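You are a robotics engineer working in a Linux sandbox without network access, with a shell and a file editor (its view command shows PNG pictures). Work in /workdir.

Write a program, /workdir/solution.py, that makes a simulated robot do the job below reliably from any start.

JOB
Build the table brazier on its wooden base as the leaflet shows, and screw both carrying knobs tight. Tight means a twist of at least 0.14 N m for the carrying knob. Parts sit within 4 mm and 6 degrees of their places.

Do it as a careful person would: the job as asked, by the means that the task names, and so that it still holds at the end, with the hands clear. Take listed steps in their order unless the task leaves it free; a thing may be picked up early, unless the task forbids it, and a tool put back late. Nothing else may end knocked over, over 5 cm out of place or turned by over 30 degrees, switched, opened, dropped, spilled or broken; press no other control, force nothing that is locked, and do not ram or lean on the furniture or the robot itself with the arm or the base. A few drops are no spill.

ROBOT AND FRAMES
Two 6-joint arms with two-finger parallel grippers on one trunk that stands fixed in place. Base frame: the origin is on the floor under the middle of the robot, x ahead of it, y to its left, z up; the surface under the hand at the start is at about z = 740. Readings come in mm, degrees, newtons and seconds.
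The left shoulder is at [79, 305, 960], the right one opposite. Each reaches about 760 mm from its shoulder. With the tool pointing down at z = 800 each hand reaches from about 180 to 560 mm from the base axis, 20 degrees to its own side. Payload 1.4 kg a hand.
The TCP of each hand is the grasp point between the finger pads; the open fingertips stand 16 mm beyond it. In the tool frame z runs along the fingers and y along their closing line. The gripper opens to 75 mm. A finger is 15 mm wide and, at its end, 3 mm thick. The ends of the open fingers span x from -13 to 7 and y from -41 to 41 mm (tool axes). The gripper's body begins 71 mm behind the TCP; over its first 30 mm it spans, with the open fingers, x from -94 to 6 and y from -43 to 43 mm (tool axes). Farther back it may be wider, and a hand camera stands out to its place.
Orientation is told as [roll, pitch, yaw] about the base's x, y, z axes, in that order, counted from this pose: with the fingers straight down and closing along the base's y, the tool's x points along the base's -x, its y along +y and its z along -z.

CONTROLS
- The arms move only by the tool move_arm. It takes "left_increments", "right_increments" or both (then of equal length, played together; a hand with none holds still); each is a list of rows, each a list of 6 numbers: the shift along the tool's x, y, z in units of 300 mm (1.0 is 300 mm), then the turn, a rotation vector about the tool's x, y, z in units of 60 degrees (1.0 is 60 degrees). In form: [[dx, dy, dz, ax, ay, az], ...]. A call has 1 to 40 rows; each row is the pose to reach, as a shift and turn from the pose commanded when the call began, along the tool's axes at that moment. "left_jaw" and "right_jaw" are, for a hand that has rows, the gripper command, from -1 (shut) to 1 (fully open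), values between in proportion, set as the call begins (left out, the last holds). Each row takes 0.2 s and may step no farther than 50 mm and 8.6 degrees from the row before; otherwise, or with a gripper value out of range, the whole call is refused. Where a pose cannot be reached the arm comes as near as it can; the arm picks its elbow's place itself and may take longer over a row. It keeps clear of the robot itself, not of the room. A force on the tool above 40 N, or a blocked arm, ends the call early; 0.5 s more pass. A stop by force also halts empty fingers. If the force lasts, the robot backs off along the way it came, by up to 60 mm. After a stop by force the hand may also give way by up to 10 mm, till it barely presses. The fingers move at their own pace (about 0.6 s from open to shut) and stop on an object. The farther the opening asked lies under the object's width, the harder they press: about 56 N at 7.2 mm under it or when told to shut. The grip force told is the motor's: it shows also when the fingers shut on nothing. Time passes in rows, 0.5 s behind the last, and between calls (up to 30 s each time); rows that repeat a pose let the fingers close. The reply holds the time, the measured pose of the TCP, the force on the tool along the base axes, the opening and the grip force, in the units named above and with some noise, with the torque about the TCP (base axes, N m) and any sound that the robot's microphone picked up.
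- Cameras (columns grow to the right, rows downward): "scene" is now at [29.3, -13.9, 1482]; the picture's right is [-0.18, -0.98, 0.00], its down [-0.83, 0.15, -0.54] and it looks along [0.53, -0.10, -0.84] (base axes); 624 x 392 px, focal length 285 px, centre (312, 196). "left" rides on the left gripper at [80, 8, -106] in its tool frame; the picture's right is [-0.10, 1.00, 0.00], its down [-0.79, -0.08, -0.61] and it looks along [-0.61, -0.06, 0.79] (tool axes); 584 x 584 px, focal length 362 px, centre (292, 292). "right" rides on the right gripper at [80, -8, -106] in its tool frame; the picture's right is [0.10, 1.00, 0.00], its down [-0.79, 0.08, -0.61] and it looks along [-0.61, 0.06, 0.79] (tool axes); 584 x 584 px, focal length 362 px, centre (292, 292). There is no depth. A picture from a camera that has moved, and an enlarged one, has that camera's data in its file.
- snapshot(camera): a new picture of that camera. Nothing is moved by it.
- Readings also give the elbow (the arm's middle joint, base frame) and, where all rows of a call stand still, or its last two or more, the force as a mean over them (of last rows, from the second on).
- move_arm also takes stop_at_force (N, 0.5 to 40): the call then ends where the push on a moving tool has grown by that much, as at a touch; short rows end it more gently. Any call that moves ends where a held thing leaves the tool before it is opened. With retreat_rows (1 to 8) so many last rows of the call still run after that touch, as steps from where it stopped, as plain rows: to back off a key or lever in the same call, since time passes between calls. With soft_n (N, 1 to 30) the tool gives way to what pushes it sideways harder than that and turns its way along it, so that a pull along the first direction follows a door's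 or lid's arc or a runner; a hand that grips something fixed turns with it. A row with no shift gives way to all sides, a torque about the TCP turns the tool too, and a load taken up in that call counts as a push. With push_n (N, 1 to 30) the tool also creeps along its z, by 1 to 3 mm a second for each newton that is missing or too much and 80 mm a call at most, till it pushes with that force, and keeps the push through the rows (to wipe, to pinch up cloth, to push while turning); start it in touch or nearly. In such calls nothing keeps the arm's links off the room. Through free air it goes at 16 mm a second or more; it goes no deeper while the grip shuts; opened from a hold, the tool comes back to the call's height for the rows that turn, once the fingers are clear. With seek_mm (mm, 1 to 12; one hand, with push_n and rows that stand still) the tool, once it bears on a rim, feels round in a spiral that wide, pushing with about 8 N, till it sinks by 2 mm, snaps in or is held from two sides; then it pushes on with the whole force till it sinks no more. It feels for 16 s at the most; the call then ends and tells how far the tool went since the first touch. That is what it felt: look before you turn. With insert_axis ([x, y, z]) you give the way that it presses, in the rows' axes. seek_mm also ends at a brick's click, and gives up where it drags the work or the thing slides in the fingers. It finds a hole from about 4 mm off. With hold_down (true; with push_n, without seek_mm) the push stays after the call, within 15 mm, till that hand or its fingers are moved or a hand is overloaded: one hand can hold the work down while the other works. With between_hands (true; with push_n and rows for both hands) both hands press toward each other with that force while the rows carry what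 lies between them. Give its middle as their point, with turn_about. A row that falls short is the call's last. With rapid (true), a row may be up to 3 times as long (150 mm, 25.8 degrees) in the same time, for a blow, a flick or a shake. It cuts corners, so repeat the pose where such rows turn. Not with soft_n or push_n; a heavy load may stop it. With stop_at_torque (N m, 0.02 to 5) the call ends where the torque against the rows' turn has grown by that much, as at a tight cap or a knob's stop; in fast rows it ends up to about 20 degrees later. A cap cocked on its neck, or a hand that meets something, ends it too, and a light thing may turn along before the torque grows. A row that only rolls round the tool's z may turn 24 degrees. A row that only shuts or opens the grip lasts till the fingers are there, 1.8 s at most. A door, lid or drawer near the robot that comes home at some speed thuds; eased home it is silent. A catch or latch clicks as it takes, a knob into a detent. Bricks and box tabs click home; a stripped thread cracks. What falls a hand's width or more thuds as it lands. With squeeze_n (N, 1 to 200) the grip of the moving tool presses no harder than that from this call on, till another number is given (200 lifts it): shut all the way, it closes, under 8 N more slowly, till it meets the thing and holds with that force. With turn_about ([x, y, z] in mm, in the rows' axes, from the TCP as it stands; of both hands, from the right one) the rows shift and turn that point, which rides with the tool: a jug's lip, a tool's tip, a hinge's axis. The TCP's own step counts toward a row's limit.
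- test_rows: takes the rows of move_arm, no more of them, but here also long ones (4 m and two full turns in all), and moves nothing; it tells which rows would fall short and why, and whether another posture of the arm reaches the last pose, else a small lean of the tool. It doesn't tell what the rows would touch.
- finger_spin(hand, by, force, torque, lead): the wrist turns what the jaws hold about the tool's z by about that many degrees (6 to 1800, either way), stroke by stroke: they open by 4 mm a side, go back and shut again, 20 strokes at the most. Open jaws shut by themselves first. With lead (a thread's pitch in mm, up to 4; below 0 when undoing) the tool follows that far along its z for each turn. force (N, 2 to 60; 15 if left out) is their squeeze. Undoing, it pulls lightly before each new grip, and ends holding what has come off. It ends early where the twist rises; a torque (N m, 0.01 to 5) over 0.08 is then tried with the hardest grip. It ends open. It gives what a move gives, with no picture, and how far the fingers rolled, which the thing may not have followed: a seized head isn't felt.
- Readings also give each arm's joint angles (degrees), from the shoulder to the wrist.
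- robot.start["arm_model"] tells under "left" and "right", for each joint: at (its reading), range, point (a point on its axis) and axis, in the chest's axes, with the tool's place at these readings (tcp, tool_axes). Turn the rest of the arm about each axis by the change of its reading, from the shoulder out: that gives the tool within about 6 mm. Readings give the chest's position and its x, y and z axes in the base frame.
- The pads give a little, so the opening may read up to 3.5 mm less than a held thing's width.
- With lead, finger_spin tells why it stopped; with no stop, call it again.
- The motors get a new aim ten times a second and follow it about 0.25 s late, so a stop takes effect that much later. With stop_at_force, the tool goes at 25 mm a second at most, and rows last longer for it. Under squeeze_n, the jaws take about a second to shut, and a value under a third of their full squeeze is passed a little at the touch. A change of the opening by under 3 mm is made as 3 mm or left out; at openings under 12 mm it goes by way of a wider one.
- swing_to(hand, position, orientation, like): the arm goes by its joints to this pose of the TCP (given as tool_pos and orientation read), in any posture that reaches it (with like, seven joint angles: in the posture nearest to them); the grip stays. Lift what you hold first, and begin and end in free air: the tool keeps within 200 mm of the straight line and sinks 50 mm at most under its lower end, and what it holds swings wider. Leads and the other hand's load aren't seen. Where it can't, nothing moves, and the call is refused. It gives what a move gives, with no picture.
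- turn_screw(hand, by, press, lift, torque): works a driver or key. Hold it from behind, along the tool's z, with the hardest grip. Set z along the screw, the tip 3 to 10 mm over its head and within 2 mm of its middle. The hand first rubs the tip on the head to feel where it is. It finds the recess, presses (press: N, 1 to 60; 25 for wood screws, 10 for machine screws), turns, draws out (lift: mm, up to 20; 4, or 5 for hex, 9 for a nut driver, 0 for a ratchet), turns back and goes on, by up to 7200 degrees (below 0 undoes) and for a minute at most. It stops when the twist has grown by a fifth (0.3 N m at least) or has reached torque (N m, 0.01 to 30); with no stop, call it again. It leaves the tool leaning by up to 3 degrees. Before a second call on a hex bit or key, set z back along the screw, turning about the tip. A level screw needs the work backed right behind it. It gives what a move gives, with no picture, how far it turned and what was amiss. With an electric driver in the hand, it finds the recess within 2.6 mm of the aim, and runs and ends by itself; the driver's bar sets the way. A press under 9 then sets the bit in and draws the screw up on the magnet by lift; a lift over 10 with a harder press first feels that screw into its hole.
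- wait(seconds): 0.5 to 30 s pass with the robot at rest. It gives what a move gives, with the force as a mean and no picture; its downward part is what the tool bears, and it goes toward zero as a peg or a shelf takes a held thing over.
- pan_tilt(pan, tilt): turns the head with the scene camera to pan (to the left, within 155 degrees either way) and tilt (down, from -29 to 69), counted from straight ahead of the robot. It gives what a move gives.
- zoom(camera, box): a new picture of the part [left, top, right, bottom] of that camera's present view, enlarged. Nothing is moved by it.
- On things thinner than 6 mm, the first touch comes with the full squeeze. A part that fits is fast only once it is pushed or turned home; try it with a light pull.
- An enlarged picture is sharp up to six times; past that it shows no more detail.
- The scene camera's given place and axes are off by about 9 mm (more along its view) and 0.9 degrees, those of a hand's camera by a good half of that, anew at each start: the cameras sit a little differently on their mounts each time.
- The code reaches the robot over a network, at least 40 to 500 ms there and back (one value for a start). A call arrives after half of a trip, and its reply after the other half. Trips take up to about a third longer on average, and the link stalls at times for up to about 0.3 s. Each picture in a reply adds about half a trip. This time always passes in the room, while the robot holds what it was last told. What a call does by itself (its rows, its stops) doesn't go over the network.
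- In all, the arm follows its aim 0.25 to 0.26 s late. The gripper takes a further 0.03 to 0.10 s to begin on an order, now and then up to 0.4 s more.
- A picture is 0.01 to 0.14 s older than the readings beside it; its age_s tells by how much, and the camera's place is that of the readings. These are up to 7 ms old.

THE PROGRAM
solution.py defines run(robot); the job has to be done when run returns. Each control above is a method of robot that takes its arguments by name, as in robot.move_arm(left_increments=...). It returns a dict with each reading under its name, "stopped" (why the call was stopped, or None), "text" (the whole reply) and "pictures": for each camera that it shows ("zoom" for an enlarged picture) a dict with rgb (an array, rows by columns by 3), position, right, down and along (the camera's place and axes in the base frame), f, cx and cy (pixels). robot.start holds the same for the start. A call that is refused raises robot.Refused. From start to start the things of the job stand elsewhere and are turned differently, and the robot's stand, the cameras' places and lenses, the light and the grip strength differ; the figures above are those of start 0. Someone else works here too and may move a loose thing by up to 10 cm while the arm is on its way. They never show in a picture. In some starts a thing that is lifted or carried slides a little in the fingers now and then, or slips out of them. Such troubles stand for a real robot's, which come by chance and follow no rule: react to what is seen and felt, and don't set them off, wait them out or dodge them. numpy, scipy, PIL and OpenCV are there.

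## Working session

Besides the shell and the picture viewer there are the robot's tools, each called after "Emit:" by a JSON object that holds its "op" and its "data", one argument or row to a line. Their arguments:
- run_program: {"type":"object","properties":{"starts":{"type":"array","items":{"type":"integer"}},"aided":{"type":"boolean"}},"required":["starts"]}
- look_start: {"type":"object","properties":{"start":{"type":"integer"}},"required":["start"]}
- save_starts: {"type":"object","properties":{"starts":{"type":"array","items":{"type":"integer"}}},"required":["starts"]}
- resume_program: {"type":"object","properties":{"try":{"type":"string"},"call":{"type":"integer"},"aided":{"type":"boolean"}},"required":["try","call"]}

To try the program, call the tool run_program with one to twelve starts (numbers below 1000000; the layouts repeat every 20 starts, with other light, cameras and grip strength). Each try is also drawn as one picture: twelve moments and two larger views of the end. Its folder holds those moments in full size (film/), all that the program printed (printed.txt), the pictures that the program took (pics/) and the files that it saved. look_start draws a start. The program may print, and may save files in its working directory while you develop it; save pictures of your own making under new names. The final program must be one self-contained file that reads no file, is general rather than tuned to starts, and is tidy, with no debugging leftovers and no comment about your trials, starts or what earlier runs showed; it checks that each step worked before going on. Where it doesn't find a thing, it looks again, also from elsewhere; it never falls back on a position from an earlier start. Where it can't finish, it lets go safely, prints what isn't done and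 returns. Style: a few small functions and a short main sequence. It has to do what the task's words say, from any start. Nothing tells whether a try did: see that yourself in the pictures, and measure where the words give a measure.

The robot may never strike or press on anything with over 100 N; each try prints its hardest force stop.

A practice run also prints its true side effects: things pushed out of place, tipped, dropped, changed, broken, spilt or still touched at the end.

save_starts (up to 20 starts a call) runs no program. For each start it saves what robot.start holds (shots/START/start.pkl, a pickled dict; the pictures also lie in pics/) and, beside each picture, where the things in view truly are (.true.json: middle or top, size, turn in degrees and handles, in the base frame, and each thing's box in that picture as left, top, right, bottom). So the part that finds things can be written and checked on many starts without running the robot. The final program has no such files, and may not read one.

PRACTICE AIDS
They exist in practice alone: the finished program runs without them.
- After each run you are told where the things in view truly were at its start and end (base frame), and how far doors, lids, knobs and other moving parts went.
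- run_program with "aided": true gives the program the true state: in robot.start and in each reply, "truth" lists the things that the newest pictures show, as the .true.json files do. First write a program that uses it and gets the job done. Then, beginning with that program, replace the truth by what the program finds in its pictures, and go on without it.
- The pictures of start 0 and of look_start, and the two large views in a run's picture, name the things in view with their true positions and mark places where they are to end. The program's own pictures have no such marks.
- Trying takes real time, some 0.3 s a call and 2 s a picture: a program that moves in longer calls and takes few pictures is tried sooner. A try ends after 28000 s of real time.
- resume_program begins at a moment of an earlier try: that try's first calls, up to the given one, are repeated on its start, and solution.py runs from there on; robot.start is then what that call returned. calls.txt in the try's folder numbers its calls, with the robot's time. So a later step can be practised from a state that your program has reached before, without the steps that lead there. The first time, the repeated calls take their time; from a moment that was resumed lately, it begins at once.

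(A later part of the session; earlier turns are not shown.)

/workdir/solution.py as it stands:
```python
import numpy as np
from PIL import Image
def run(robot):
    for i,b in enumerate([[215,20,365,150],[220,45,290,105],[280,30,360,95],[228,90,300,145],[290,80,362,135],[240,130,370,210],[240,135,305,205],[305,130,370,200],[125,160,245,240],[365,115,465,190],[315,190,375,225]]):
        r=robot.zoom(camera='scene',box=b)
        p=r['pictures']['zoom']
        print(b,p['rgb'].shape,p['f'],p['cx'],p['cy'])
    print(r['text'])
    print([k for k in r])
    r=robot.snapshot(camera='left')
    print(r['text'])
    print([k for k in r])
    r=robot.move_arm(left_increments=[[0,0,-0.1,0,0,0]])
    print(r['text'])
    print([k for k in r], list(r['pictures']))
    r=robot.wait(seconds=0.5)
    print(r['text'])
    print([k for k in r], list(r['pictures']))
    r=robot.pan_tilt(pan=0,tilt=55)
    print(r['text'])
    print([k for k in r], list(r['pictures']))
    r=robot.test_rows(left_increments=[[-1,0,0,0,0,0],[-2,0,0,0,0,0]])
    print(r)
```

Emit:
{"op": "run_program", "data": {
  "starts": [0],
  "aided": true
}}

```text
start 0: the program ran to its end; ended at 7 s after 16 calls; force stops 0; side effects: none; picture: runs/003_start0/film.png
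truly, at the start (base frame, mm): brazier base middle [600.0, -98.0, 763.0], turned -90.0 degrees; firebrick middle [359.0, 195.0, 751.0], turned 103.0 degrees; firebrick middle [422.0, 33.0, 751.0], turned 20.0 degrees; firebrick middle [402.0, -349.0, 751.0], turned 135.0 degrees; firebrick middle [403.0, -480.0, 751.0], turned -89.0 degrees; notched end plate middle [462.0, 288.0, 792.0], turned -114.0 degrees; side plate middle [546.0, 251.0, 781.0], turned -114.0 degrees; notched end plate middle [504.0, 270.0, 792.0], turned -114.0 degrees; side plate middle [588.0, 232.0, 781.0], turned -114.0 degrees; grill bar middle [494.0, -474.0, 767.0], turned -92.0 degrees; grill bar middle [534.0, -476.0, 767.0], turned -92.0 degrees; grill bar middle [574.0, -477.0, 767.0], turned -92.0 degrees; grill bar middle [614.0, -478.0, 767.0], turned -92.0 degrees; grill bar middle [654.0, -480.0, 767.0], turned -92.0 degrees; grill bar middle [694.0, -481.0, 767.0], turned -92.0 degrees; carrying knob middle [423.0, -143.0, 758.0], turned -22.0 degrees
truly, at the end (base frame, mm): brazier base middle [600.0, -98.0, 763.0], turned -90.0 degrees; firebrick middle [359.0, 195.0, 751.0], turned 103.0 degrees; firebrick middle [422.0, 33.0, 751.0], turned 20.0 degrees; firebrick middle [402.0, -349.0, 751.0], turned 135.0 degrees; firebrick middle [403.0, -480.0, 751.0], turned -89.0 degrees; notched end plate middle [462.0, 288.0, 792.0], turned -114.0 degrees; side plate middle [546.0, 251.0, 781.0], turned -114.0 degrees; notched end plate middle [504.0, 270.0, 792.0], turned -114.0 degrees; side plate middle [588.0, 232.0, 781.0], turned -114.0 degrees; grill bar middle [494.0, -474.0, 767.0], turned -92.0 degrees; grill bar middle [534.0, -476.0, 767.0], turned -92.0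 degrees; grill bar middle [574.0, -477.0, 767.0], turned -92.0 degrees; grill bar middle [614.0, -478.0, 767.0], turned -92.0 degrees; grill bar middle [654.0, -480.0, 767.0], turned -92.0 degrees; grill bar middle [694.0, -481.0, 767.0], turned -92.0 degrees; carrying knob middle [423.0, -143.0, 758.0], turned -22.0 degrees
the last pose from here)', 'left hand would fall short': 'row 1, 2 (row 1: joint 4 at its end (1 is at the shoulder); short by 182.0 mm and 0.0 degrees; no clear posture reaches the last pose from here)', 'truth': [{'name': 'brazier base', 'centre': [600.0, -98.0, 763.0], 'size': [350.0, 192.0, 46.0], 'yaw': -90.0, 'tilt': 0, 'foot_top_z': [740.0, 786.0]}, {'name': 'firebrick', 'centre': [359.0, 195.0, 751.0], 'size': [97.0, 54.0, 22.0], 'yaw': 103.0, 'tilt': 0, 'foot_top_z': [740.0, 762.0]}, {'name': 'firebrick', 'centre': [422.0, 33.0, 751.0], 'size': [97.0, 54.0, 22.0], 'yaw': 20.0, 'tilt': 0, 'foot_top_z': [740.0, 762.0]}, {'name': 'firebrick', 'centre': [402.0, -349.0, 751.0], 'size': [97.0, 54.0, 22.0], 'yaw': 135.0, 'tilt': 0, 'foot_top_z': [740.0, 762.0]}, {'name': 'firebrick', 'centre': [403.0, -480.0, 751.0], 'size': [97.0, 54.0, 22.0], 'yaw': -89.0, 'tilt': 0, 'foot_top_z': [740.0, 762.0]}, {'name': 'notched end plate', 'centre': [462.0, 288.0, 792.0], 'size': [172.0, 3.0, 84.0], 'yaw': -114.0, 'tilt': 0, 'foot_top_z': [750.0, 834.0]}, {'name': 'side plate', 'centre': [546.0, 251.0, 781.0], 'size': [240.0, 3.0, 62.0], 'yaw': -114.0, 'tilt': 0, 'foot_top_z': [750.0, 812.0]}, {'name': 'notched end plate', 'centre': [504.0, 270.0, 792.0], 'size': [172.0, 3.0, 84.0], 'yaw': -114.0, 'tilt': 0, 'foot_top_z': [750.0, 834.0]}, {'name': 'side plate', 'centre': [588.0, 232.0, 781.0], 'size': [240.0, 3.0, 62.0], 'yaw': -114.0, 'tilt': 0, 'foot_top_z':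 [750.0, 812.0]}, {'name': 'grill bar', 'centre': [494.0, -474.0, 767.0], 'size': [240.0, 10.0, 10.0], 'yaw': -92.0, 'tilt': 9, 'foot_top_z': [761.0, 773.0]}, {'name': 'grill bar', 'centre': [534.0, -476.0, 767.0], 'size': [240.0, 10.0, 10.0], 'yaw': -92.0, 'tilt': 9, 'foot_top_z': [761.0, 773.0]}, {'name': 'grill bar', 'centre': [574.0, -477.0, 767.0], 'size': [240.0, 10.0, 10.0], 'yaw': -92.0, 'tilt': 9, 'foot_top_z': [761.0, 773.0]}, {'name': 'grill bar', 'centre': [614.0, -478.0, 767.0], 'size': [240.0, 10.0, 10.0], 'yaw': -92.0, 'tilt': 9, 'foot_top_z': [761.0, 773.0]}, {'name': 'grill bar', 'centre': [654.0, -480.0, 767.0], 'size': [240.0, 10.0, 10.0], 'yaw': -92.0, 'tilt': 9, 'foot_top_z': [761.0, 773.0]}, {'name': 'grill bar', 'centre': [694.0, -481.0, 767.0], 'size': [240.0, 10.0, 10.0], 'yaw': -92.0, 'tilt': 9, 'foot_top_z': [761.0, 773.0]}, {'name': 'carrying knob', 'centre': [423.0, -143.0, 758.0], 'size': [32.0, 32.0, 37.0], 'yaw': -22.0, 'tilt': 0, 'foot_top_z': [740.0, 777.0]}], 'pictures': {}}
```

```bash
cd /workdir/runs/003_start0; ls . pics film; cut -c1-700 printed.txt; cat calls.txt
```

```text
.:
calls.txt
film
film.png
pics
printed.txt
solution.py

film:
00_0s.png
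01_0s.png
02_0s.png
03_5s.png
04_5s.png
05_5s.png
06_5s.png
07_5s.png
08_5s.png
09_7s.png
10_7s.png
11_7s.png

pics:
000_left.json
000_left.png
000_right.json
000_right.png
000_scene.json
000_scene.png
001_zoom.json
001_zoom.png
002_zoom.json
002_zoom.png
003_zoom.json
003_zoom.png
004_zoom.json
004_zoom.png
005_zoom.json
005_zoom.png
006_zoom.json
006_zoom.png
007_zoom.json
007_zoom.png
008_zoom.json
008_zoom.png
009_zoom.json
009_zoom.png
010_zoom.json
010_zoom.png
011_zoom.json
011_zoom.png
012_left.json
012_left.png
[215, 20, 365, 150] (392, 624, 3) 860.0 378.3 530.7
[220, 45, 290, 105] (392, 624, 3) 1863.3 684.4 986.5
[280, 30, 360, 95] (392, 624, 3) 1720.0 263.8 1001.1
[228, 90, 300, 145] (392, 624, 3) 2032.7 654.1 755.5
[290, 80, 362, 135] (392, 624, 3) 2032.7 212.2 826.8
[240, 130, 370, 210] (392, 624, 3) 1369.0 345.6 320.8
[240, 135, 305, 205] (392, 624, 3) 1597.1 533.2 341.6
[305, 130, 370, 200] (392, 624, 3) 1597.1 169.2 369.6
[125, 160, 245, 240] (392, 624, 3) 1397.5 934.3 176.4
[365, 115, 465, 190] (392, 624, 3) 1490.6 -226.3 423.4
[315, 190, 375, 225] (392, 624, 3) 2966.1 -31.2 76.4
10.40 times; it has an f, cx and cy of its own
['stopped', 'text', '10.40 times; it has an f, cx and cy of its own', 'truth', 'pictures']
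taken
['stopped', 'text', 'taken', 'truth', 'pictures']
time_s: 4.2
left_tool_pos: [305.0, 379.5, 987.5]
left_orientation: [0.0, 0.7, 0.1]
left_wrist_force: [-4.8, -0.5, -4.8]
left_wrist_torque: [0.04, -0.09, -0.04]
left_width: 74.9
left_grip_force: 0.1
left_joint angles: [-15.3, 6.6, 0.0, 96.0, 78.0, 90.2, -15.2]
left_elbow: [108.9, 313.2, 1222.0]
right_tool_pos: [341.2, -389.9, 962.8]
right_orientation: [0.2, -0.4, 0.5]
right_wrist_force: [0.2, 0.1, -0.1]
right_wrist_torque: [0.04, 0.02, -0.04]
right_width: 74.9
right_grip_force: 0.1
right_joint angles: [-15.6, 14.0, 0.0, 92.6, 73.0, 89.7, -16.1]
right_elbow: [140.8, -322.9, 1215.9]
left joints allow a turn about the tool's z of: [100.0, -140.0]
chest position: [-0.0, 0.1, 960.1]
chest axes: [[1.0, 0.0, 0.0], [0.0, 1.0, 0.0], [0.0, 0.0, 1.0]]
head pan, tilt: [-10.4, 57.3]
['stopped', 'text', 'time_s', 'left_tool_pos', 'left_orientation', 'left_wrist_force', 'left_wrist_torque', 'left_width', 'left_grip_force', 'left_joint angles', 'left_elbow', 'right_tool_pos', 'right_orientation', 'right_wrist_force', 'right_wrist_torque', 'right_width', 'right_grip_force', 'right_joint angles', 'right_elbow', "left joints allow a turn about the tool's z of", 'chest position', 'chest axes', 'head pan, tilt', 'truth', 'pictures'] []
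time_s: 5.4
left_tool_pos: [305.3, 380.2, 987.7]
left_orientation: [0.0, 0.5, 0.2]
left_wrist_force: [0.3, 0.0, -1.1]
left_mean force: [-0.23, -0.21, -1.11]
left_wrist_torque: [0.02, -0.02, 0.0]
left_width: 74.9
left_grip_force: 0.1
left_joint angles: [-15.4, 6.6, 0.0, 96.0, 77.9, 90.2, -15.2]
left_elbow: [108.0, 313.1, 1222.0]
right_tool_pos: [341.2, -389.9, 962.8]
right_orientation: [0.2, -0.4, 0.5]
right_wrist_force: [-0.3, -0.4, 0.9]
right_mean force: [0.5, 0.31, 0.04]
right_wrist_torque: [0.02, 0.0, -0.02]
right_width: 74.9
right_grip_force: 0.1
right_joint angles: [-15.6, 14.0, 0.0, 92.6, 73.0, 89.7, -16.1]
right_elbow: [140.8, -322.9, 1215.9]
chest position: [-0.0, 0.1, 960.1]
chest axes: [[1.0, 0.0, 0.0], [0.0, 1.0, 0.0], [0.0, 0.0, 1.0]]
head pan, tilt: [-10.4, 57.3]
['stopped', 'text', 'time_s', 'left_tool_pos', 'left_orientation', 'left_wrist_force', 'left_mean force', 'left_wrist_torque', 'left_width', 'left_grip_force', 'left_joint angles', 'left_elbow', 'right_tool_pos', 'right_orientation', 'right_wrist_force', 'right_mean force', 'right_wrist_torque', 'right_width', 'right_grip_force', 'right_joint angles', 'right_elbow', 'chest position', 'chest axes', 'head pan, tilt', 'truth', 'pictures'] []
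time_s: 6.7
left_tool_pos: [305.4, 380.2, 987.7]
left_orientation: [0.0, 0.5, 0.2]
left_wrist_force: [-0.3, 0.1, -1.5]
left_wrist_torque: [0.02, -0.03, 0.03]
left_width: 74.9
left_grip_force: 0.0
left_joint angles: [-15.4, 6.6, 0.0, 96.0, 77.9, 90.2, -15.2]
left_elbow: [108.0, 313.1, 1222.0]
right_tool_pos: [341.2, -389.9, 962.8]
right_orientation: [0.2, -0.4, 0.5]
right_wrist_force: [0.4, 0.5, 0.3]
right_wrist_torque: [0.03, -0.01, -0.03]
right_width: 74.9
right_grip_force: 0.1
right_joint angles: [-15.6, 14.0, 0.0, 92.6, 73.0, 89.7, -16.1]
right_elbow: [140.8, -322.9, 1215.9]
chest position: [-0.0, 0.1, 960.1]
chest axes: [[1.0, 0.0, 0.0], [0.0, 1.0, 0.0], [0.0, 0.0, 1.0]]
head pan, tilt: [0.0, 54.9]
['stopped', 'text', 'time_s', 'left_tool_pos', 'left_orientation', 'left_wrist_force', 'left_wrist_torque', 'left_width', 'left_grip_force', 'left_joint angles', 'left_elbow', 'right_tool_pos', 'right_orientation', 'right_wrist_force', 'right_wrist_torque', 'right_width', 'right_grip_force', 'right_joint angles', 'right_elbow', 'chest position', 'chest axes', 'head pan, tilt', 'truth', 'pictures'] []
{'stopped': None, 'text': 'left hand would fall short: row 1, 2 (row 1: joint 4 at its end (1 is at the shoulder); short by 182.0 mm and 0.0 degrees; no clear posture reaches the last pose from here)', 'left hand would fall short': 'row 1, 2 (row 1: joint 4 at its end (1 is at the shoulder); short by 182.0 mm and 0.0 degrees; no clear posture reaches the last pose from here)', 'truth': [{'name': 'brazier base', 'centre': [600.0, -98.0, 763.0], 'size': [350.0, 192.0, 46.0], 'yaw': -90.0, 'tilt': 0, 'foot_top_z': [740.0, 786.0]}, {'name': 'firebrick', 'centre': [359.0, 195.0, 751.0], 'size': [97.0, 54.0, 22.0], 'yaw': 103.0, 'tilt': 0, 'foot_top_z': [740.0, 762.0]}, {'name': 'firebrick',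 'cent
1 0.1 s zoom
2 0.4 s zoom
3 0.7 s zoom
4 1.0 s zoom
5 1.2 s zoom
6 1.5 s zoom
7 1.8 s zoom
8 2.1 s zoom
9 2.4 s zoom
10 2.7 s zoom
11 2.9 s zoom
12 3.2 s snapshot
13 4.2 s move_arm
14 5.4 s wait
15 6.7 s pan_tilt
16 6.9 s test_rows
```

View /workdir/runs/003_start0/film.png

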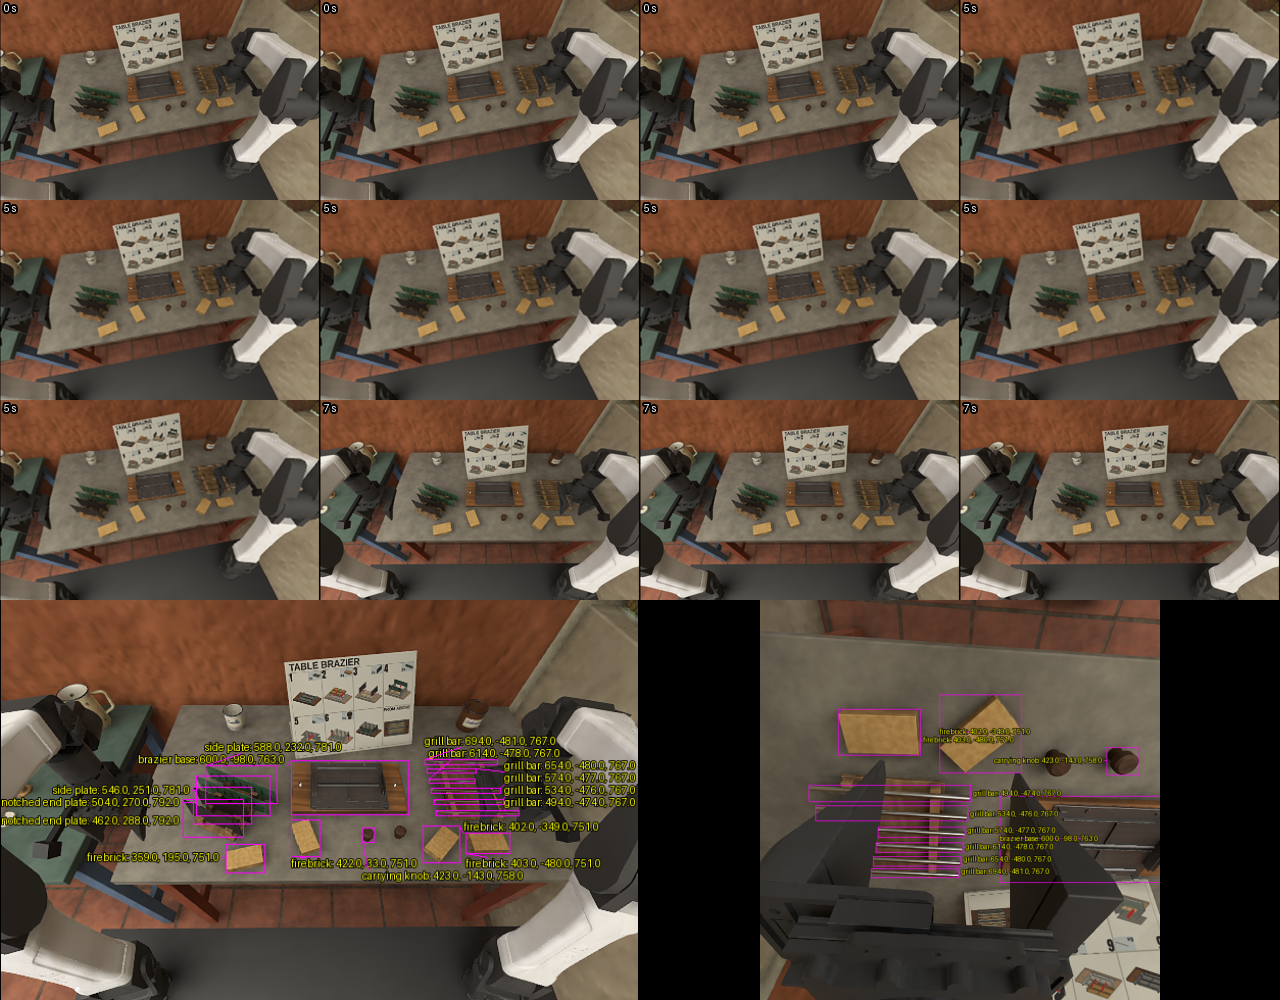

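```bash
cd /workdir; cat > mont.py <<'E'
import sys
from PIL import Image
def mont(files,out,cols=2,scale=1.0):
    ims=[Image.open(f).convert('RGB') if isinstance(f,str) else f for f in files]
    ims=[i.resize((int(i.width*scale),int(i.height*scale)),Image.LANCZOS) for i in ims]
    w=max(i.width for i in ims);h=max(i.height for i in ims)
    W=Image.new('RGB',(w*cols,h*((len(ims)+cols-1)//cols)))
    for k,i in enumerate(ims): W.paste(i,(w*(k%cols),h*(k//cols)))
    W.save(out)
if __name__=='__main__':
    mont(sys.argv[4:],sys.argv[1],int(sys.argv[2]),float(sys.argv[3]))
E
P=runs/003_start0/pics; python3 mont.py tmp/a.png 2 1.4 $P/00[2-5]_zoom.png;  python3 mont.py tmp/b.png 2 1.4 $P/00[6-9]_zoom.png $P/01[01]_zoom.png
```

```text
(no output)
```

View /workdir/tmp/a.png

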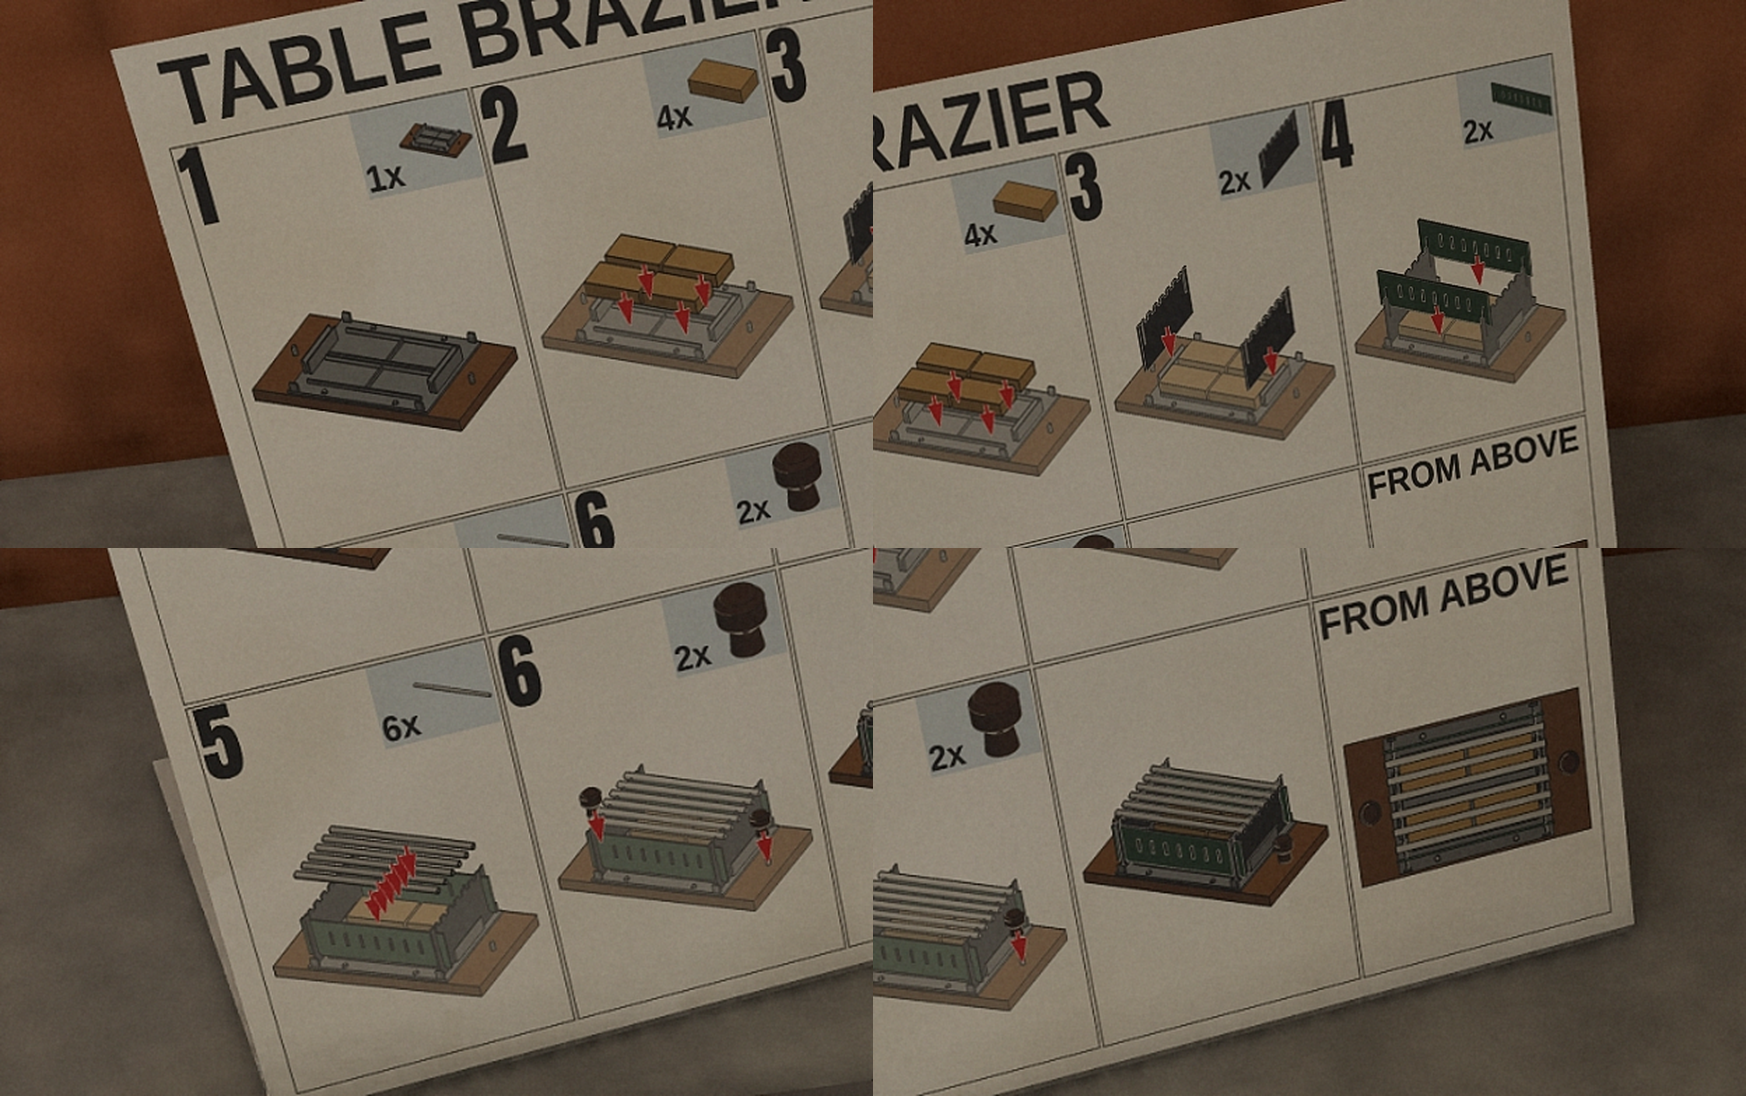

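View /workdir/tmp/b.png

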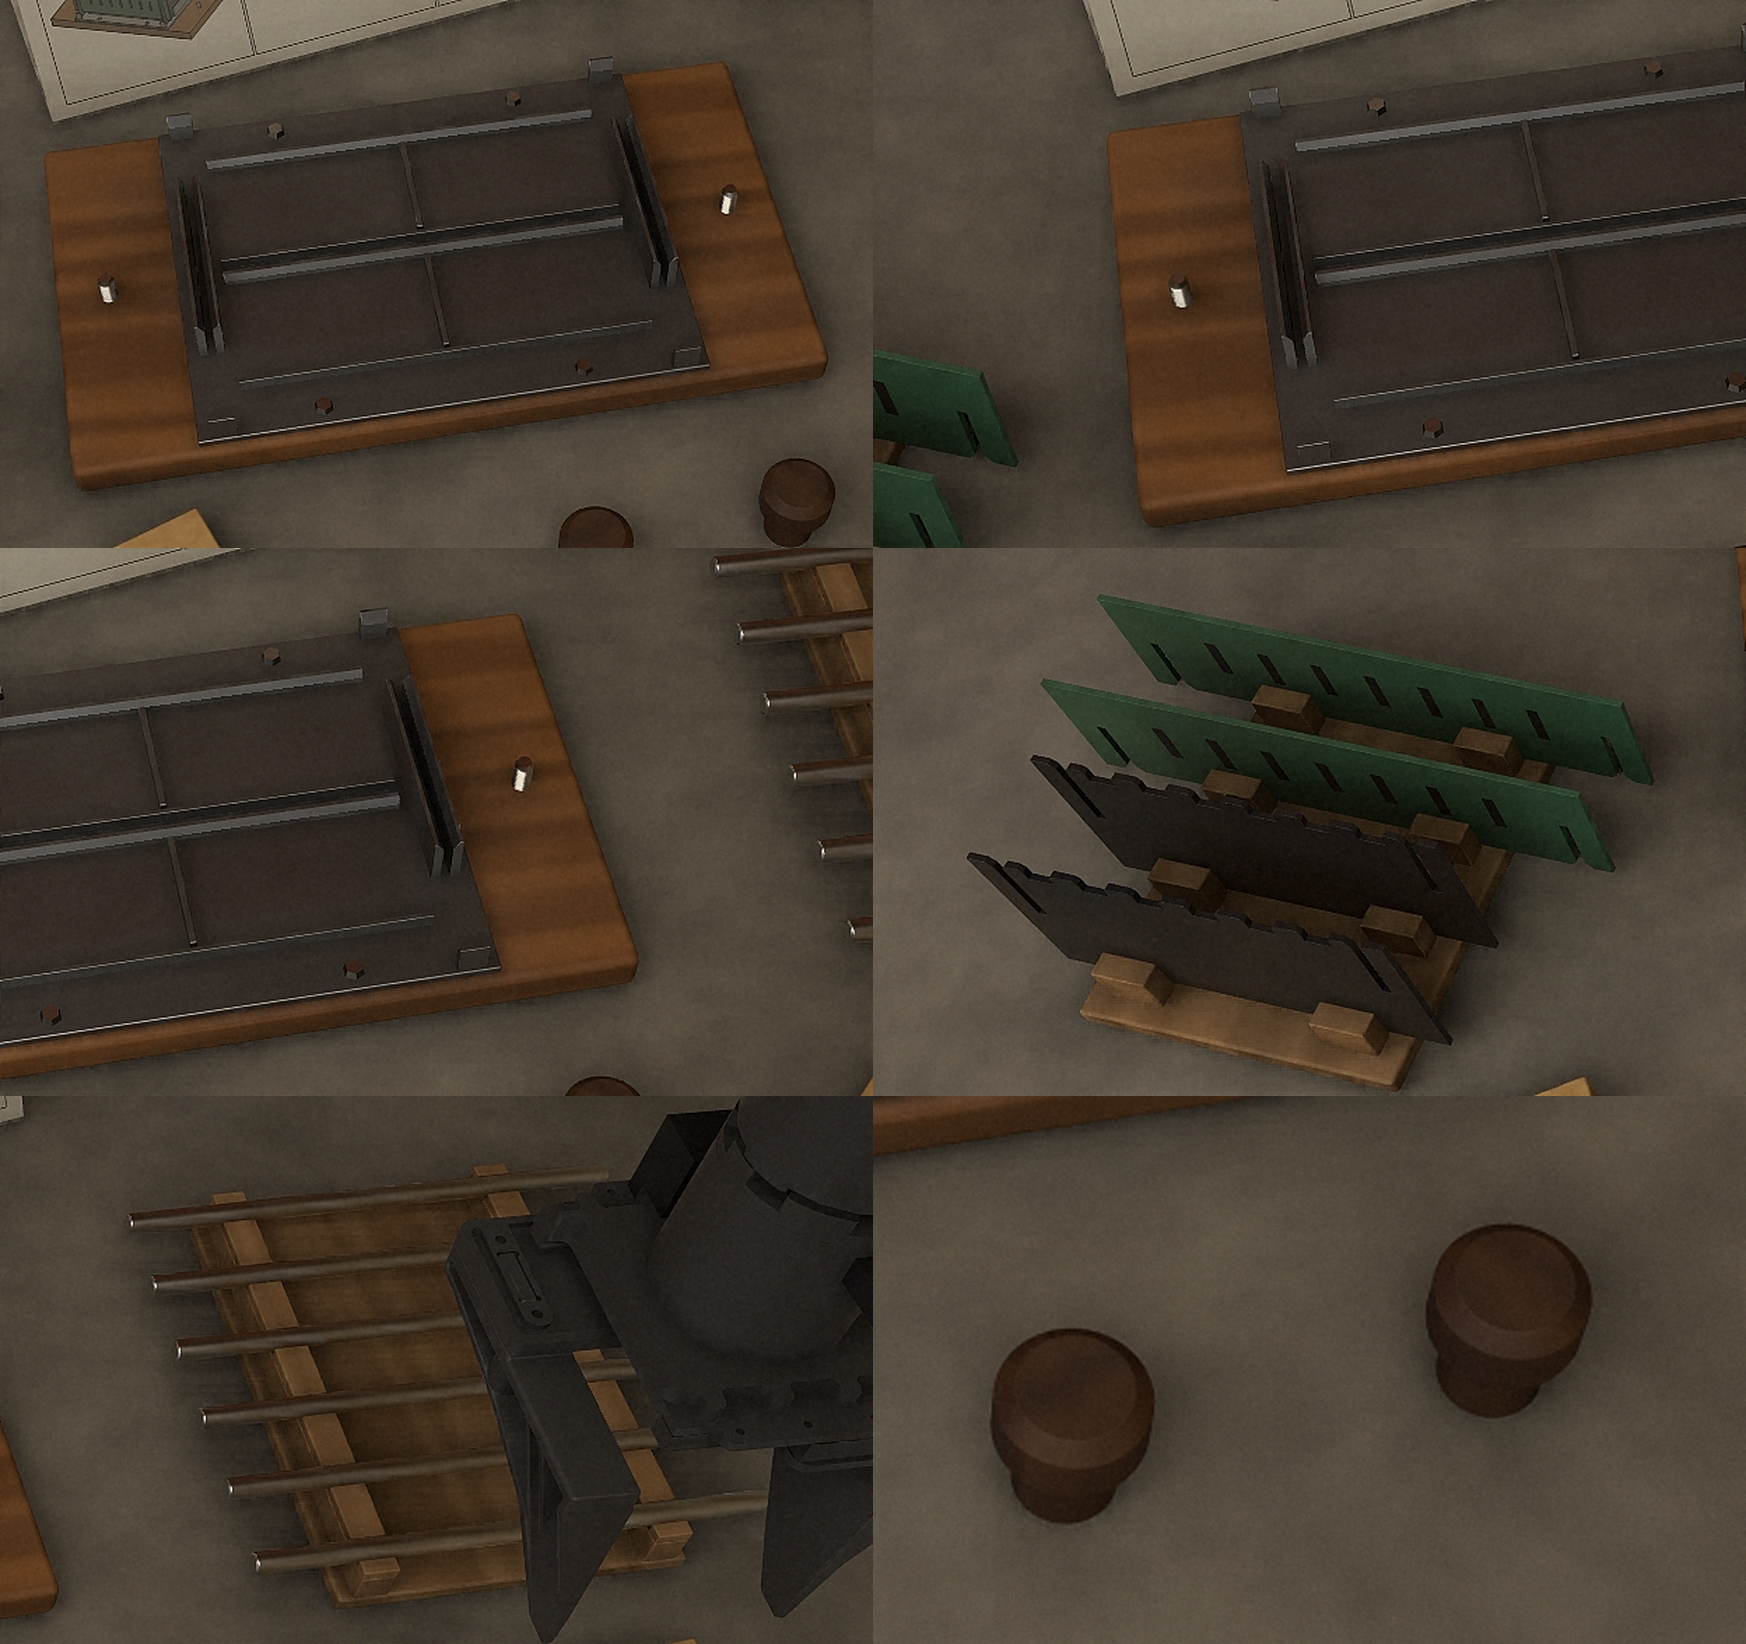

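```bash
mkdir -p /workdir/dev && cd /workdir/dev; python3 - <<'E'
import pickle, numpy as np
np.set_printoptions(precision=3,suppress=True)
from scipy.spatial.transform import Rotation as Ro
for s in [0,1,2,5,7,12]:
    st=pickle.load(open(f'../shots/{s}/start.pkl','rb'))
    print(s,st['chest position'],st['head pan, tilt'],st['left_tool_pos'],st['right_tool_pos'],[ (k,p['f'],p['rgb'].shape) for k,p in st['pictures'].items()], st['pictures']['scene']['position'])
    for h in ['left','right']:
        m=st['arm_model'][h]; P=np.array(m['point']);A=np.array(m['axis']);R=np.array(m['tool_axes']).T;t=np.array(m['tcp'])
        w5=P[5]+A[5]*np.dot(P[6]-P[5],A[5])
        ua=P[3]-P[1];fa=P[4]-P[3]
        u=np.array([*(P[4]-P[0])[:2],0]);u/=np.linalg.norm(u)
        ang=lambda v:np.degrees(np.arctan2(v@u,v[2]))
        c=st['pictures'][h]; Rc=np.array([c['right'],c['down'],c['along']]).T
        tt=np.array(st[h+'_tool_pos'])
        print('  ',h,P[0],round(np.linalg.norm((P[1]-P[0])[:2]),2),round(np.linalg.norm(ua),2),round(np.linalg.norm(fa),2),round(np.linalg.norm(w5-P[4]),2),R.T@(t-w5),
          np.array([np.degrees(np.arctan2(u[1],u[0])),m['at'][0],ang(ua)-m['at'][1],ang(fa)-ang(ua)-m['at'][3],ang(w5-P[4])%360-ang(fa)-m['at'][4]]),R.T@(c['position']-tt),Ro.from_matrix(R.T@Rc).as_rotvec(degrees=True))
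E
```

```text
0 [-0.0, 0.1, 960.1] [-10.4, 57.3] [305.8, 380.0, 960.1] [341.0, -390.1, 962.8] [('scene', 285.2, (392, 624, 3)), ('right', 362.5, (584, 584, 3)), ('left', 362.5, (584, 584, 3))] [  29.3  -13.9 1482. ]
   left [ 60.  300.  -40.9] 20.01 263.97 252.23 74.01 [ 43.999   0.048 166.332] [ 15.372 -15.38    0.004 -13.786  13.82 ] [  79.756    7.866 -106.061] [-28.402 -31.313  91.771]
   right [  60.  -300.   -40.9] 20.04 263.97 252.29 73.92 [ 44.013  -0.079 166.384] [-15.592 -15.6    -0.008 -13.746  13.791] [  79.533   -8.149 -106.888] [-30.52  -27.654  81.106]
1 [-0.1, 0.0, 959.8] [1.3, 60.3] [279.4, 436.6, 960.9] [348.4, -184.9, 962.8] [('scene', 240.4, (392, 624, 3)), ('right', 362.5, (584, 584, 3)), ('left', 362.5, (584, 584, 3))] [  26.7    1.7 1478.1]
   left [ 60.  300.  -40.9] 19.95 263.99 252.3 74.03 [ 44.042  -0.024 166.287] [ 26.909 -26.91    0.013 -13.771  13.813] [  79.737    8.116 -106.035] [-28.517 -31.404  91.942]
   right [  60.  -300.   -40.9] 19.99 264.02 252.19 73.93 [ 44.006   0.036 166.343] [ 18.944  18.94    0.007 -13.76   13.729] [  79.803   -7.911 -106.748] [-30.629 -27.785  81.286]
2 [0.0, -0.1, 960.1] [4.2, 60.5] [317.7, 101.5, 963.4] [314.8, -109.6, 984.3] [('scene', 275.4, (392, 624, 3)), ('right', 362.5, (584, 584, 3)), ('left', 362.5, (584, 584, 3))] [  26.1    5.2 1477.8]
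   left [ 60.  300.  -40.9] 19.94 264.02 252.18 73.95 [ 44.042   0.019 166.334] [-33.116  33.11    0.02  -13.769  13.702] [  79.467    7.802 -106.026] [-28.477 -31.396  91.691]
   right [  60.  -300.   -40.9] 20.0 264.06 252.19 74.01 [ 44.026  -0.017 166.379] [ 32.291  32.29    0.004 -13.763  13.751] [  79.461   -8.169 -106.927] [-30.588 -27.731  81.018]
5 [0.2, -0.1, 959.8] [-1.9, 60.9] [304.3, 135.4, 1008.9] [308.4, -126.1, 964.2] [('scene', 250.8, (392, 624, 3)), ('right', 362.5, (584, 584, 3)), ('left', 362.5, (584, 584, 3))] [  25.8   -2.3 1477.3]
   left [ 60.  300.  -40.9] 20.02 263.95 252.21 73.98 [ 44.015  -0.011 166.351] [-29.584  29.58    0.001 -13.772  13.755] [  79.616    8.296 -105.905] [-28.453 -31.37   91.743]
   right [  60.  -300.   -40.9] 20.0 264.02 252.23 74.02 [ 44.035  -0.007 166.31 ] [ 30.619  30.62    0.008 -13.767  13.76 ] [  79.877   -7.685 -106.718] [-30.592 -27.713  81.07 ]
7 [-0.1, 0.1, 959.9] [-1.9, 56.7] [274.0, 0.1, 963.8] [202.6, -519.4, 999.4] [('scene', 299.6, (392, 624, 3)), ('right', 362.5, (584, 584, 3)), ('left', 362.5, (584, 584, 3))] [  31.3   -2.5 1482.8]
   left [ 60.  300.  -40.9] 20.0 264.02 252.25 74.01 [ 44.03    0.04  166.357] [-49.388  49.39   -0.002 -13.755  13.727] [  79.404    7.845 -106.257] [-28.365 -31.346  91.826]
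   right [  60.  -300.   -40.9] 19.99 263.96 252.34 74.0 [ 44.04   -0.038 166.309] [-48.974 -48.98   -0.009 -13.751  13.809] [  79.259   -7.474 -106.59 ] [-30.486 -27.712  81.167]
12 [-0.1, 0.0, 960.0] [-3.3, 59.7] [266.1, 58.4, 1013.0] [311.7, -242.5, 995.9] [('scene', 267.4, (392, 624, 3)), ('right', 362.5, (584, 584, 3)), ('left', 362.5, (584, 584, 3))] [  27.3   -4.2 1478.9]
   left [ 60.  300.  -40.9] 20.01 264.01 252.23 73.96 [ 43.998   0.08  166.302] [-43.794  43.78   -0.002 -13.758  13.713] [  79.381    7.969 -105.781] [-28.479 -31.416  91.867]
   right [  60.  -300.   -40.9] 19.96 264.03 252.25 73.97 [ 43.998  -0.008 166.306] [ 10.808  10.8     0.005 -13.743  13.696] [  79.579   -7.486 -106.704] [-30.597 -27.799  81.178]
```

```bash
cd /workdir/dev; cat > kin.py <<'E'
import numpy as np
from scipy.spatial.transform import Rotation as Ro, Slerp
SIDE={'left':1,'right':-1}
TCP=np.array([44.0,0,166.33])
def rot(axis,deg): return Ro.from_euler(axis,deg,degrees=True).as_matrix()
def pose(p,R=np.eye(3)):
    T=np.eye(4);T[:3,:3]=R;T[:3,3]=p;return T
def inv(T): return pose(-T[:3,:3].T@T[:3,3],T[:3,:3].T)
DOWN=np.diag([-1.,1,-1])
def fk(hand,q):
    az,a,b,c,e,r=q
    s=np.radians([a,a+b,a+b+c]);L=np.array([264,252.25,74])
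    w=np.array([60,300*SIDE[hand],960])+rot('z',az)@[20+L@np.sin(s),0,L@np.cos(s)]
    R=rot('ZYX',[az,a+b+c,e])@rot('z',r)
    return pose(w+R@TCP,R)
LO=np.array([-140,-86,14,-72,-85,-116]);HI=np.array([140,116,159,99.5,85,116])
def ik(hand,T):
    R=T[:3,:3];w=T[:3,3]-R@TCP-[60,300*SIDE[hand],960]
    az=np.degrees(np.arctan2(w[1],w[0]))
    p,e,r=Ro.from_matrix(rot('z',-az)@R).as_euler('YXZ',degrees=True)
    p%=360
    u=np.hypot(w[0],w[1])-20-74*np.sin(np.radians(p));v=w[2]-74*np.cos(np.radians(p))
    cb=(u*u+v*v-264**2-252.25**2)/(2*264*252.25)
    b=np.arccos(np.clip(cb,-1,1))
    a=np.degrees(np.arctan2(u,v)-np.arctan2(252.25*np.sin(b),264+252.25*np.cos(b)))
    b=np.degrees(b)
    return np.array([az,a,b,p-a-b,e,r])
def margin(hand,T):
    q=ik(hand,T);return min((q-LO).min(),(HI-q).min())
def tool(p,yaw=0,tilt=0,az=0):
    """tool down with the given yaw, then leaning forward by tilt along azimuth az"""
    return pose(p,rot('z',az)@rot('y',-tilt)@rot('z',yaw-az)@DOWN)
def read(r,hand):
    return pose(r[hand+'_tool_pos'],rot('xyz',r[hand+'_orientation'])@DOWN)
E
cat > exp.py <<'E'
import json,time
LOG=[]
class Arm:
    def __init__(s,robot,hand):
        s.robot=robot;s.hand=hand;s.cmd=read(robot.start,hand);s.now=s.cmd.copy();s.r=robot.start
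    def rows(s,poses,**kw):
        rows=[]
        for T in poses:
            D=inv(s.cmd)@T
            rows.append([*map(float,D[:3,3]/300),*map(float,Ro.from_matrix(D[:3,:3]).as_rotvec(degrees=True)/60)])
        if 'jaw' in kw: kw[s.hand+'_jaw']=kw.pop('jaw')/37.5-1
        r=s.robot.move_arm(**{s.hand+'_increments':rows},**kw)
        s.r=r;s.now=read(r,s.hand);s.cmd=poses[-1]
        if r['stopped']: print('STOP',r['stopped']);s.cmd=s.now.copy()
        LOG.append(dict(kind='move',hand=s.hand,cmd=poses[-1].tolist(),now=s.now.tolist(),f=r[s.hand+'_wrist_force'],t=r['time_s'],j=r[s.hand+'_joint angles'],w=r[s.hand+'_width']))
        return r
    def line(s,T,step=30,hold=1,**kw):
        D=inv(s.cmd)@T;rv=Ro.from_matrix(D[:3,:3]).as_rotvec()
        n=max(1,int(np.ceil(max(np.linalg.norm(D[:3,3])/step,np.degrees(np.linalg.norm(rv))/7))))
        P=[s.cmd@pose(D[:3,3]*k/n,Ro.from_rotvec(rv*k/n).as_matrix()) for k in range(1,n+1)]+[T]*hold
        while P: r=s.rows(P[:40],**kw);P=P[40:]
        return r
    def joint(s,T,**kw):
        q0=ik(s.hand,s.cmd);q1=ik(s.hand,T)
        if margin(s.hand,T)<0: print('UNREACH',q1.round(0))
        n=max(1,int(np.ceil(max(np.abs(q1-q0).sum()/7,np.linalg.norm(T[:3,3]-s.cmd[:3,3])/35))))
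        P=[fk(s.hand,q0+(q1-q0)*k/n) for k in range(1,n+1)];P+=P[-1:]
        while P: r=s.rows(P[:40],**kw);P=P[40:]
        return r
    def report(s,tag=''):
        print(tag,s.hand,'t',s.r['time_s'],'dp',(s.now[:3,3]-s.cmd[:3,3]).round(1),'dq',(ik(s.hand,s.now)-ik(s.hand,s.cmd)).round(2),'q',ik(s.hand,s.now).round(1),'F',s.r[s.hand+'_wrist_force'],'w',s.r[s.hand+'_width'])
    def snap(s,box=None):
        r=s.robot.zoom(camera=s.hand,box=box) if box else s.robot.snapshot(camera=s.hand)
        LOG.append(dict(kind='pic',hand=s.hand,now=s.now.tolist(),w=s.r[s.hand+'_width']))
        return r
def dump(): json.dump(LOG,open('log.json','w'))
np.set_printoptions(suppress=True,linewidth=200)
E
cat > e1.py <<'E'
def run(robot):
    L=Arm(robot,'left');R=Arm(robot,'right')
    t0=time.time()
    L.joint(tool([250,480,950],20));R.joint(tool([250,-480,950],-20))
    robot.pan_tilt(pan=0,tilt=56)
    robot.snapshot(camera='scene')
    robot.zoom(camera='scene',box=[242,150,382,238])
    for A,views in [(R,[([450,-110,900],0,0),([470,-110,850],0,0),([470,-60,850],40,10),([500,-100,850],90,0),([520,-50,860],90,15),([430,0,900],0,15),([430,-60,830],0,0),([400,-380,860],15,0),([420,-400,850],90,0),([480,-330,850],100,0)]),
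                    (L,[([450,110,900],0,0),([470,110,850],0,0),([470,60,850],-40,10),([500,100,850],-90,0),([520,50,860],-90,15),([380,310,900],20,0),([360,310,850],20,15),([450,380,900],-70,0),([480,450,880],-70,0)])]:
        for p,yaw,tilt in views:
            az=np.degrees(np.arctan2(p[1]-300*SIDE[A.hand],p[0]-60))
            A.joint(tool(p,yaw,tilt,az));A.report();A.snap()
        A.joint(tool([250,480*SIDE[A.hand],950],20*SIDE[A.hand]))
        for w in (75,50,25,0):
            A.line(A.cmd,hold=4,jaw=w);A.report();A.snap()
    print(time.time()-t0)
    dump()
E
cat kin.py exp.py e1.py > ../solution.py; python3 -c "
from kin import *
import pickle
st=pickle.load(open('../shots/0/start.pkl','rb'))
for h in SIDE:
    T=read(st,h);q=ik(h,T);print(q,st[h+'_joint angles'],np.abs(fk(h,q)-T).max())
"
```

```text
[15.34941204  6.62920058 88.38301423 85.25092048 -0.17538514 15.2492711 ] [-15.4, 6.6, 0.0, 102.1, 71.5, 90.2, -15.2] 5.684341886080802e-14
[-15.58172596  13.99470816  78.8986989   86.7776465   -0.30297624
 -16.08155436] [-15.6, 14.0, 0.0, 92.6, 73.0, 89.7, -16.1] 1.1368683772161603e-13
```

Emit:
{"op": "run_program", "data": {
  "starts": [8]
}}

```text
start 8: the program ran to its end; ended at 109 s after 61 calls; force stops 0; side effects: none; picture: runs/004_start8/film.png
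truly, at the start (base frame, mm): brazier base middle [512.0, 0.0, 763.0], turned -90.0 degrees; firebrick middle [322.0, 460.0, 751.0], turned -144.0 degrees; firebrick middle [278.0, 237.0, 751.0], turned -97.0 degrees; firebrick middle [293.0, -358.0, 751.0], turned -120.0 degrees; firebrick middle [312.0, -83.0, 751.0], turned 84.0 degrees; notched end plate middle [443.0, 331.0, 792.0], turned -70.0 degrees; side plate middle [529.0, 363.0, 781.0], turned -70.0 degrees; notched end plate middle [486.0, 347.0, 792.0], turned -70.0 degrees; side plate middle [572.0, 379.0, 781.0], turned -70.0 degrees; grill bar middle [394.0, -389.0, 767.0], turned -75.0 degrees; grill bar middle [433.0, -379.0, 767.0], turned -75.0 degrees; grill bar middle [471.0, -368.0, 767.0], turned -75.0 degrees; grill bar middle [510.0, -358.0, 767.0], turned -75.0 degrees; grill bar middle [549.0, -348.0, 767.0], turned -75.0 degrees; grill bar middle [587.0, -338.0, 767.0], turned -75.0 degrees; carrying knob middle [249.0, 27.0, 758.0], turned 130.0 degrees
truly, at the end (base frame, mm): brazier base middle [512.0, 0.0, 763.0], turned -90.0 degrees; firebrick middle [322.0, 460.0, 751.0], turned -144.0 degrees; firebrick middle [278.0, 237.0, 751.0], turned -97.0 degrees; firebrick middle [293.0, -358.0, 751.0], turned -120.0 degrees; firebrick middle [312.0, -83.0, 751.0], turned 84.0 degrees; notched end plate middle [443.0, 331.0, 792.0], turned -70.0 degrees; side plate middle [529.0, 363.0, 781.0], turned -70.0 degrees; notched end plate middle [486.0, 347.0, 792.0], turned -70.0 degrees; side plate middle [572.0, 379.0, 781.0], turned -70.0 degrees; grill bar middle [394.0, -389.0, 767.0], turned -75.0 degrees; grill bar middle [433.0, -379.0, 767.0], turned -75.0 degrees; grill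 bar middle [471.0, -368.0, 767.0], turned -75.0 degrees; grill bar middle [510.0, -358.0, 767.0], turned -75.0 degrees; grill bar middle [549.0, -348.0, 767.0], turned -75.0 degrees; grill bar middle [587.0, -338.0, 767.0], turned -75.0 degrees; carrying knob middle [249.0, 27.0, 758.0], turned 130.0 degrees
[ 0.3 -0.7  1.3] dq [-0.04 -0.39  0.37 -0.4   0.14  0.06] q [  1.8  35.5  73.9  70.2   0.1 -98.1] F [0.0, -0.2, 0.5] w 75.1
 right t 51.8 dp [ 2.2 -2.1 -0.6] dq [ 0.1   0.31 -0.26 -0.4   0.08 -0.6 ] q [-40.    7.3  89.9  82.4   0.1 -20.7] F [3.1, -0.9, 0.6] w 75.1
 right t 53.8 dp [ 1.2 -1.3 -0.7] dq [ 0.04  0.26 -0.15 -0.24  0.06 -0.36] q [-40.1   7.3  90.   82.5   0.1 -20.5] F [-0.3, 0.5, -2.1] w 49.9
 right t 55.9 dp [ 1.  -1.1 -0.5] dq [ 0.05  0.08 -0.01 -0.33  0.12 -0.15] q [-40.1   7.1  90.2  82.5   0.1 -20.3] F [2.0, -1.0, 0.4] w 24.9
 right t 57.9 dp [ 0.8 -0.8 -0.9] dq [ 0.11  0.1   0.08 -0.34  0.15 -0.19] q [-40.    7.1  90.3  82.4   0.2 -20.3] F [1.5, -0.7, 0.7] w 0.0
 left t 65.2 dp [ 0.6 -0.1  1.9] dq [ 0.02 -0.41  0.24 -0.27  0.02  0.12] q [-23.6  49.4  38.1  92.    0.  -23.5] F [-2.1, 0.8, -0.2] w 75.1
 left t 66.8 dp [-1.6 -1.4  2.5] dq [-0.19 -0.27 -0.05  0.41  0.04 -0.39] q [-22.9  56.3  36.8  87.    0.  -23.1] F [-2.2, 0.8, 0.5] w 75.1
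 left t 69.9 dp [-0.   1.  -3.1] dq [ 0.13  0.45 -0.11  0.03 -0.02 -0.31] q [-31.1  51.7  45.8  72.9  -0.2   8.5] F [3.1, -0.5, -0.3] w 75.1
 left t 73.9 dp [-0.6 -1.2  2.3] dq [-0.16 -0.49  0.4  -0.22 -0.06 -0.36] q [-29.2  60.5  28.9  90.3  -0.1  60.6] F [-3.2, 1.8, -0.4] w 75.1
 left t 76.5 dp [-1.1  0.6 -4.4] dq [ 0.03  0.78 -0.57  0.58  0.14 -0.04] q [-32.9  54.1  40.7  71.1  -1.   57.2] F [2.9, -1.1, 0.4] w 75.1
 left t 83.2 dp [ 1.7 -1.3 -1.5] dq [-0.33  0.38 -0.2  -0.25 -0.12  0.07] q [  3.6  22.3  82.8  74.9  -0.1 -16. ] F [-3.6, 0.7, 0.7] w 75.1
 left t 86.4 dp [-0.5 -0.3 -0.6] dq [-0.19  0.3  -0.26  0.38 -0.27 -0.11] q [  4.4   9.3 111.2  45.    0.4 -15.7] F [1.2, -0.4, -0.7] w 75.1
 left t 93.0 dp [-0.7 -0.8  0.2] dq [ 0.01 -0.36  0.46 -0.27  0.27  0.01] q [ 5.5 31.3 68.9 79.6  0.3 75.5] F [-2.5, 0.3, -1.0] w 75.1
 left t 95.5 dp [ 0.4 -0.7  2. ] dq [-0.08 -0.46  0.32 -0.26  0.06 -0.08] q [13.9 42.1 55.6 81.9  0.1 83.9] F [-2.6, -1.1, -0.4] w 75.1
 left t 103.1 dp [ 0.7  0.2 -0.3] dq [-0.17  0.19 -0.13 -0.   -0.13  0.13] q [40.   7.2 90.  82.8 -0.1 20.3] F [2.2, -0.2, 0.1] w 75.1
 left t 105.2 dp [ 0.5  0.3 -0.2] dq [-0.12  0.17 -0.13  0.02 -0.13  0.08] q [40.   7.2 90.  82.8 -0.1 20.2] F [0.6, -1.9, 0.6] w 49.9
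 left t 107.2 dp [ 0.4  0.4 -0.2] dq [-0.1   0.16 -0.12  0.02 -0.13  0.2 ] q [40.   7.2 90.1 82.8 -0.1 20.3] F [0.6, 0.9, -1.3] w 24.9
 left t 109.2 dp [ 0.4  0.4 -0.2] dq [-0.1   0.16 -0.12  0.02 -0.13  0.2 ] q [40.   7.2 90.1 82.8 -0.1 20.3] F [1.5, 0.3, -0.2] w 0.0
78.23089098930359
```

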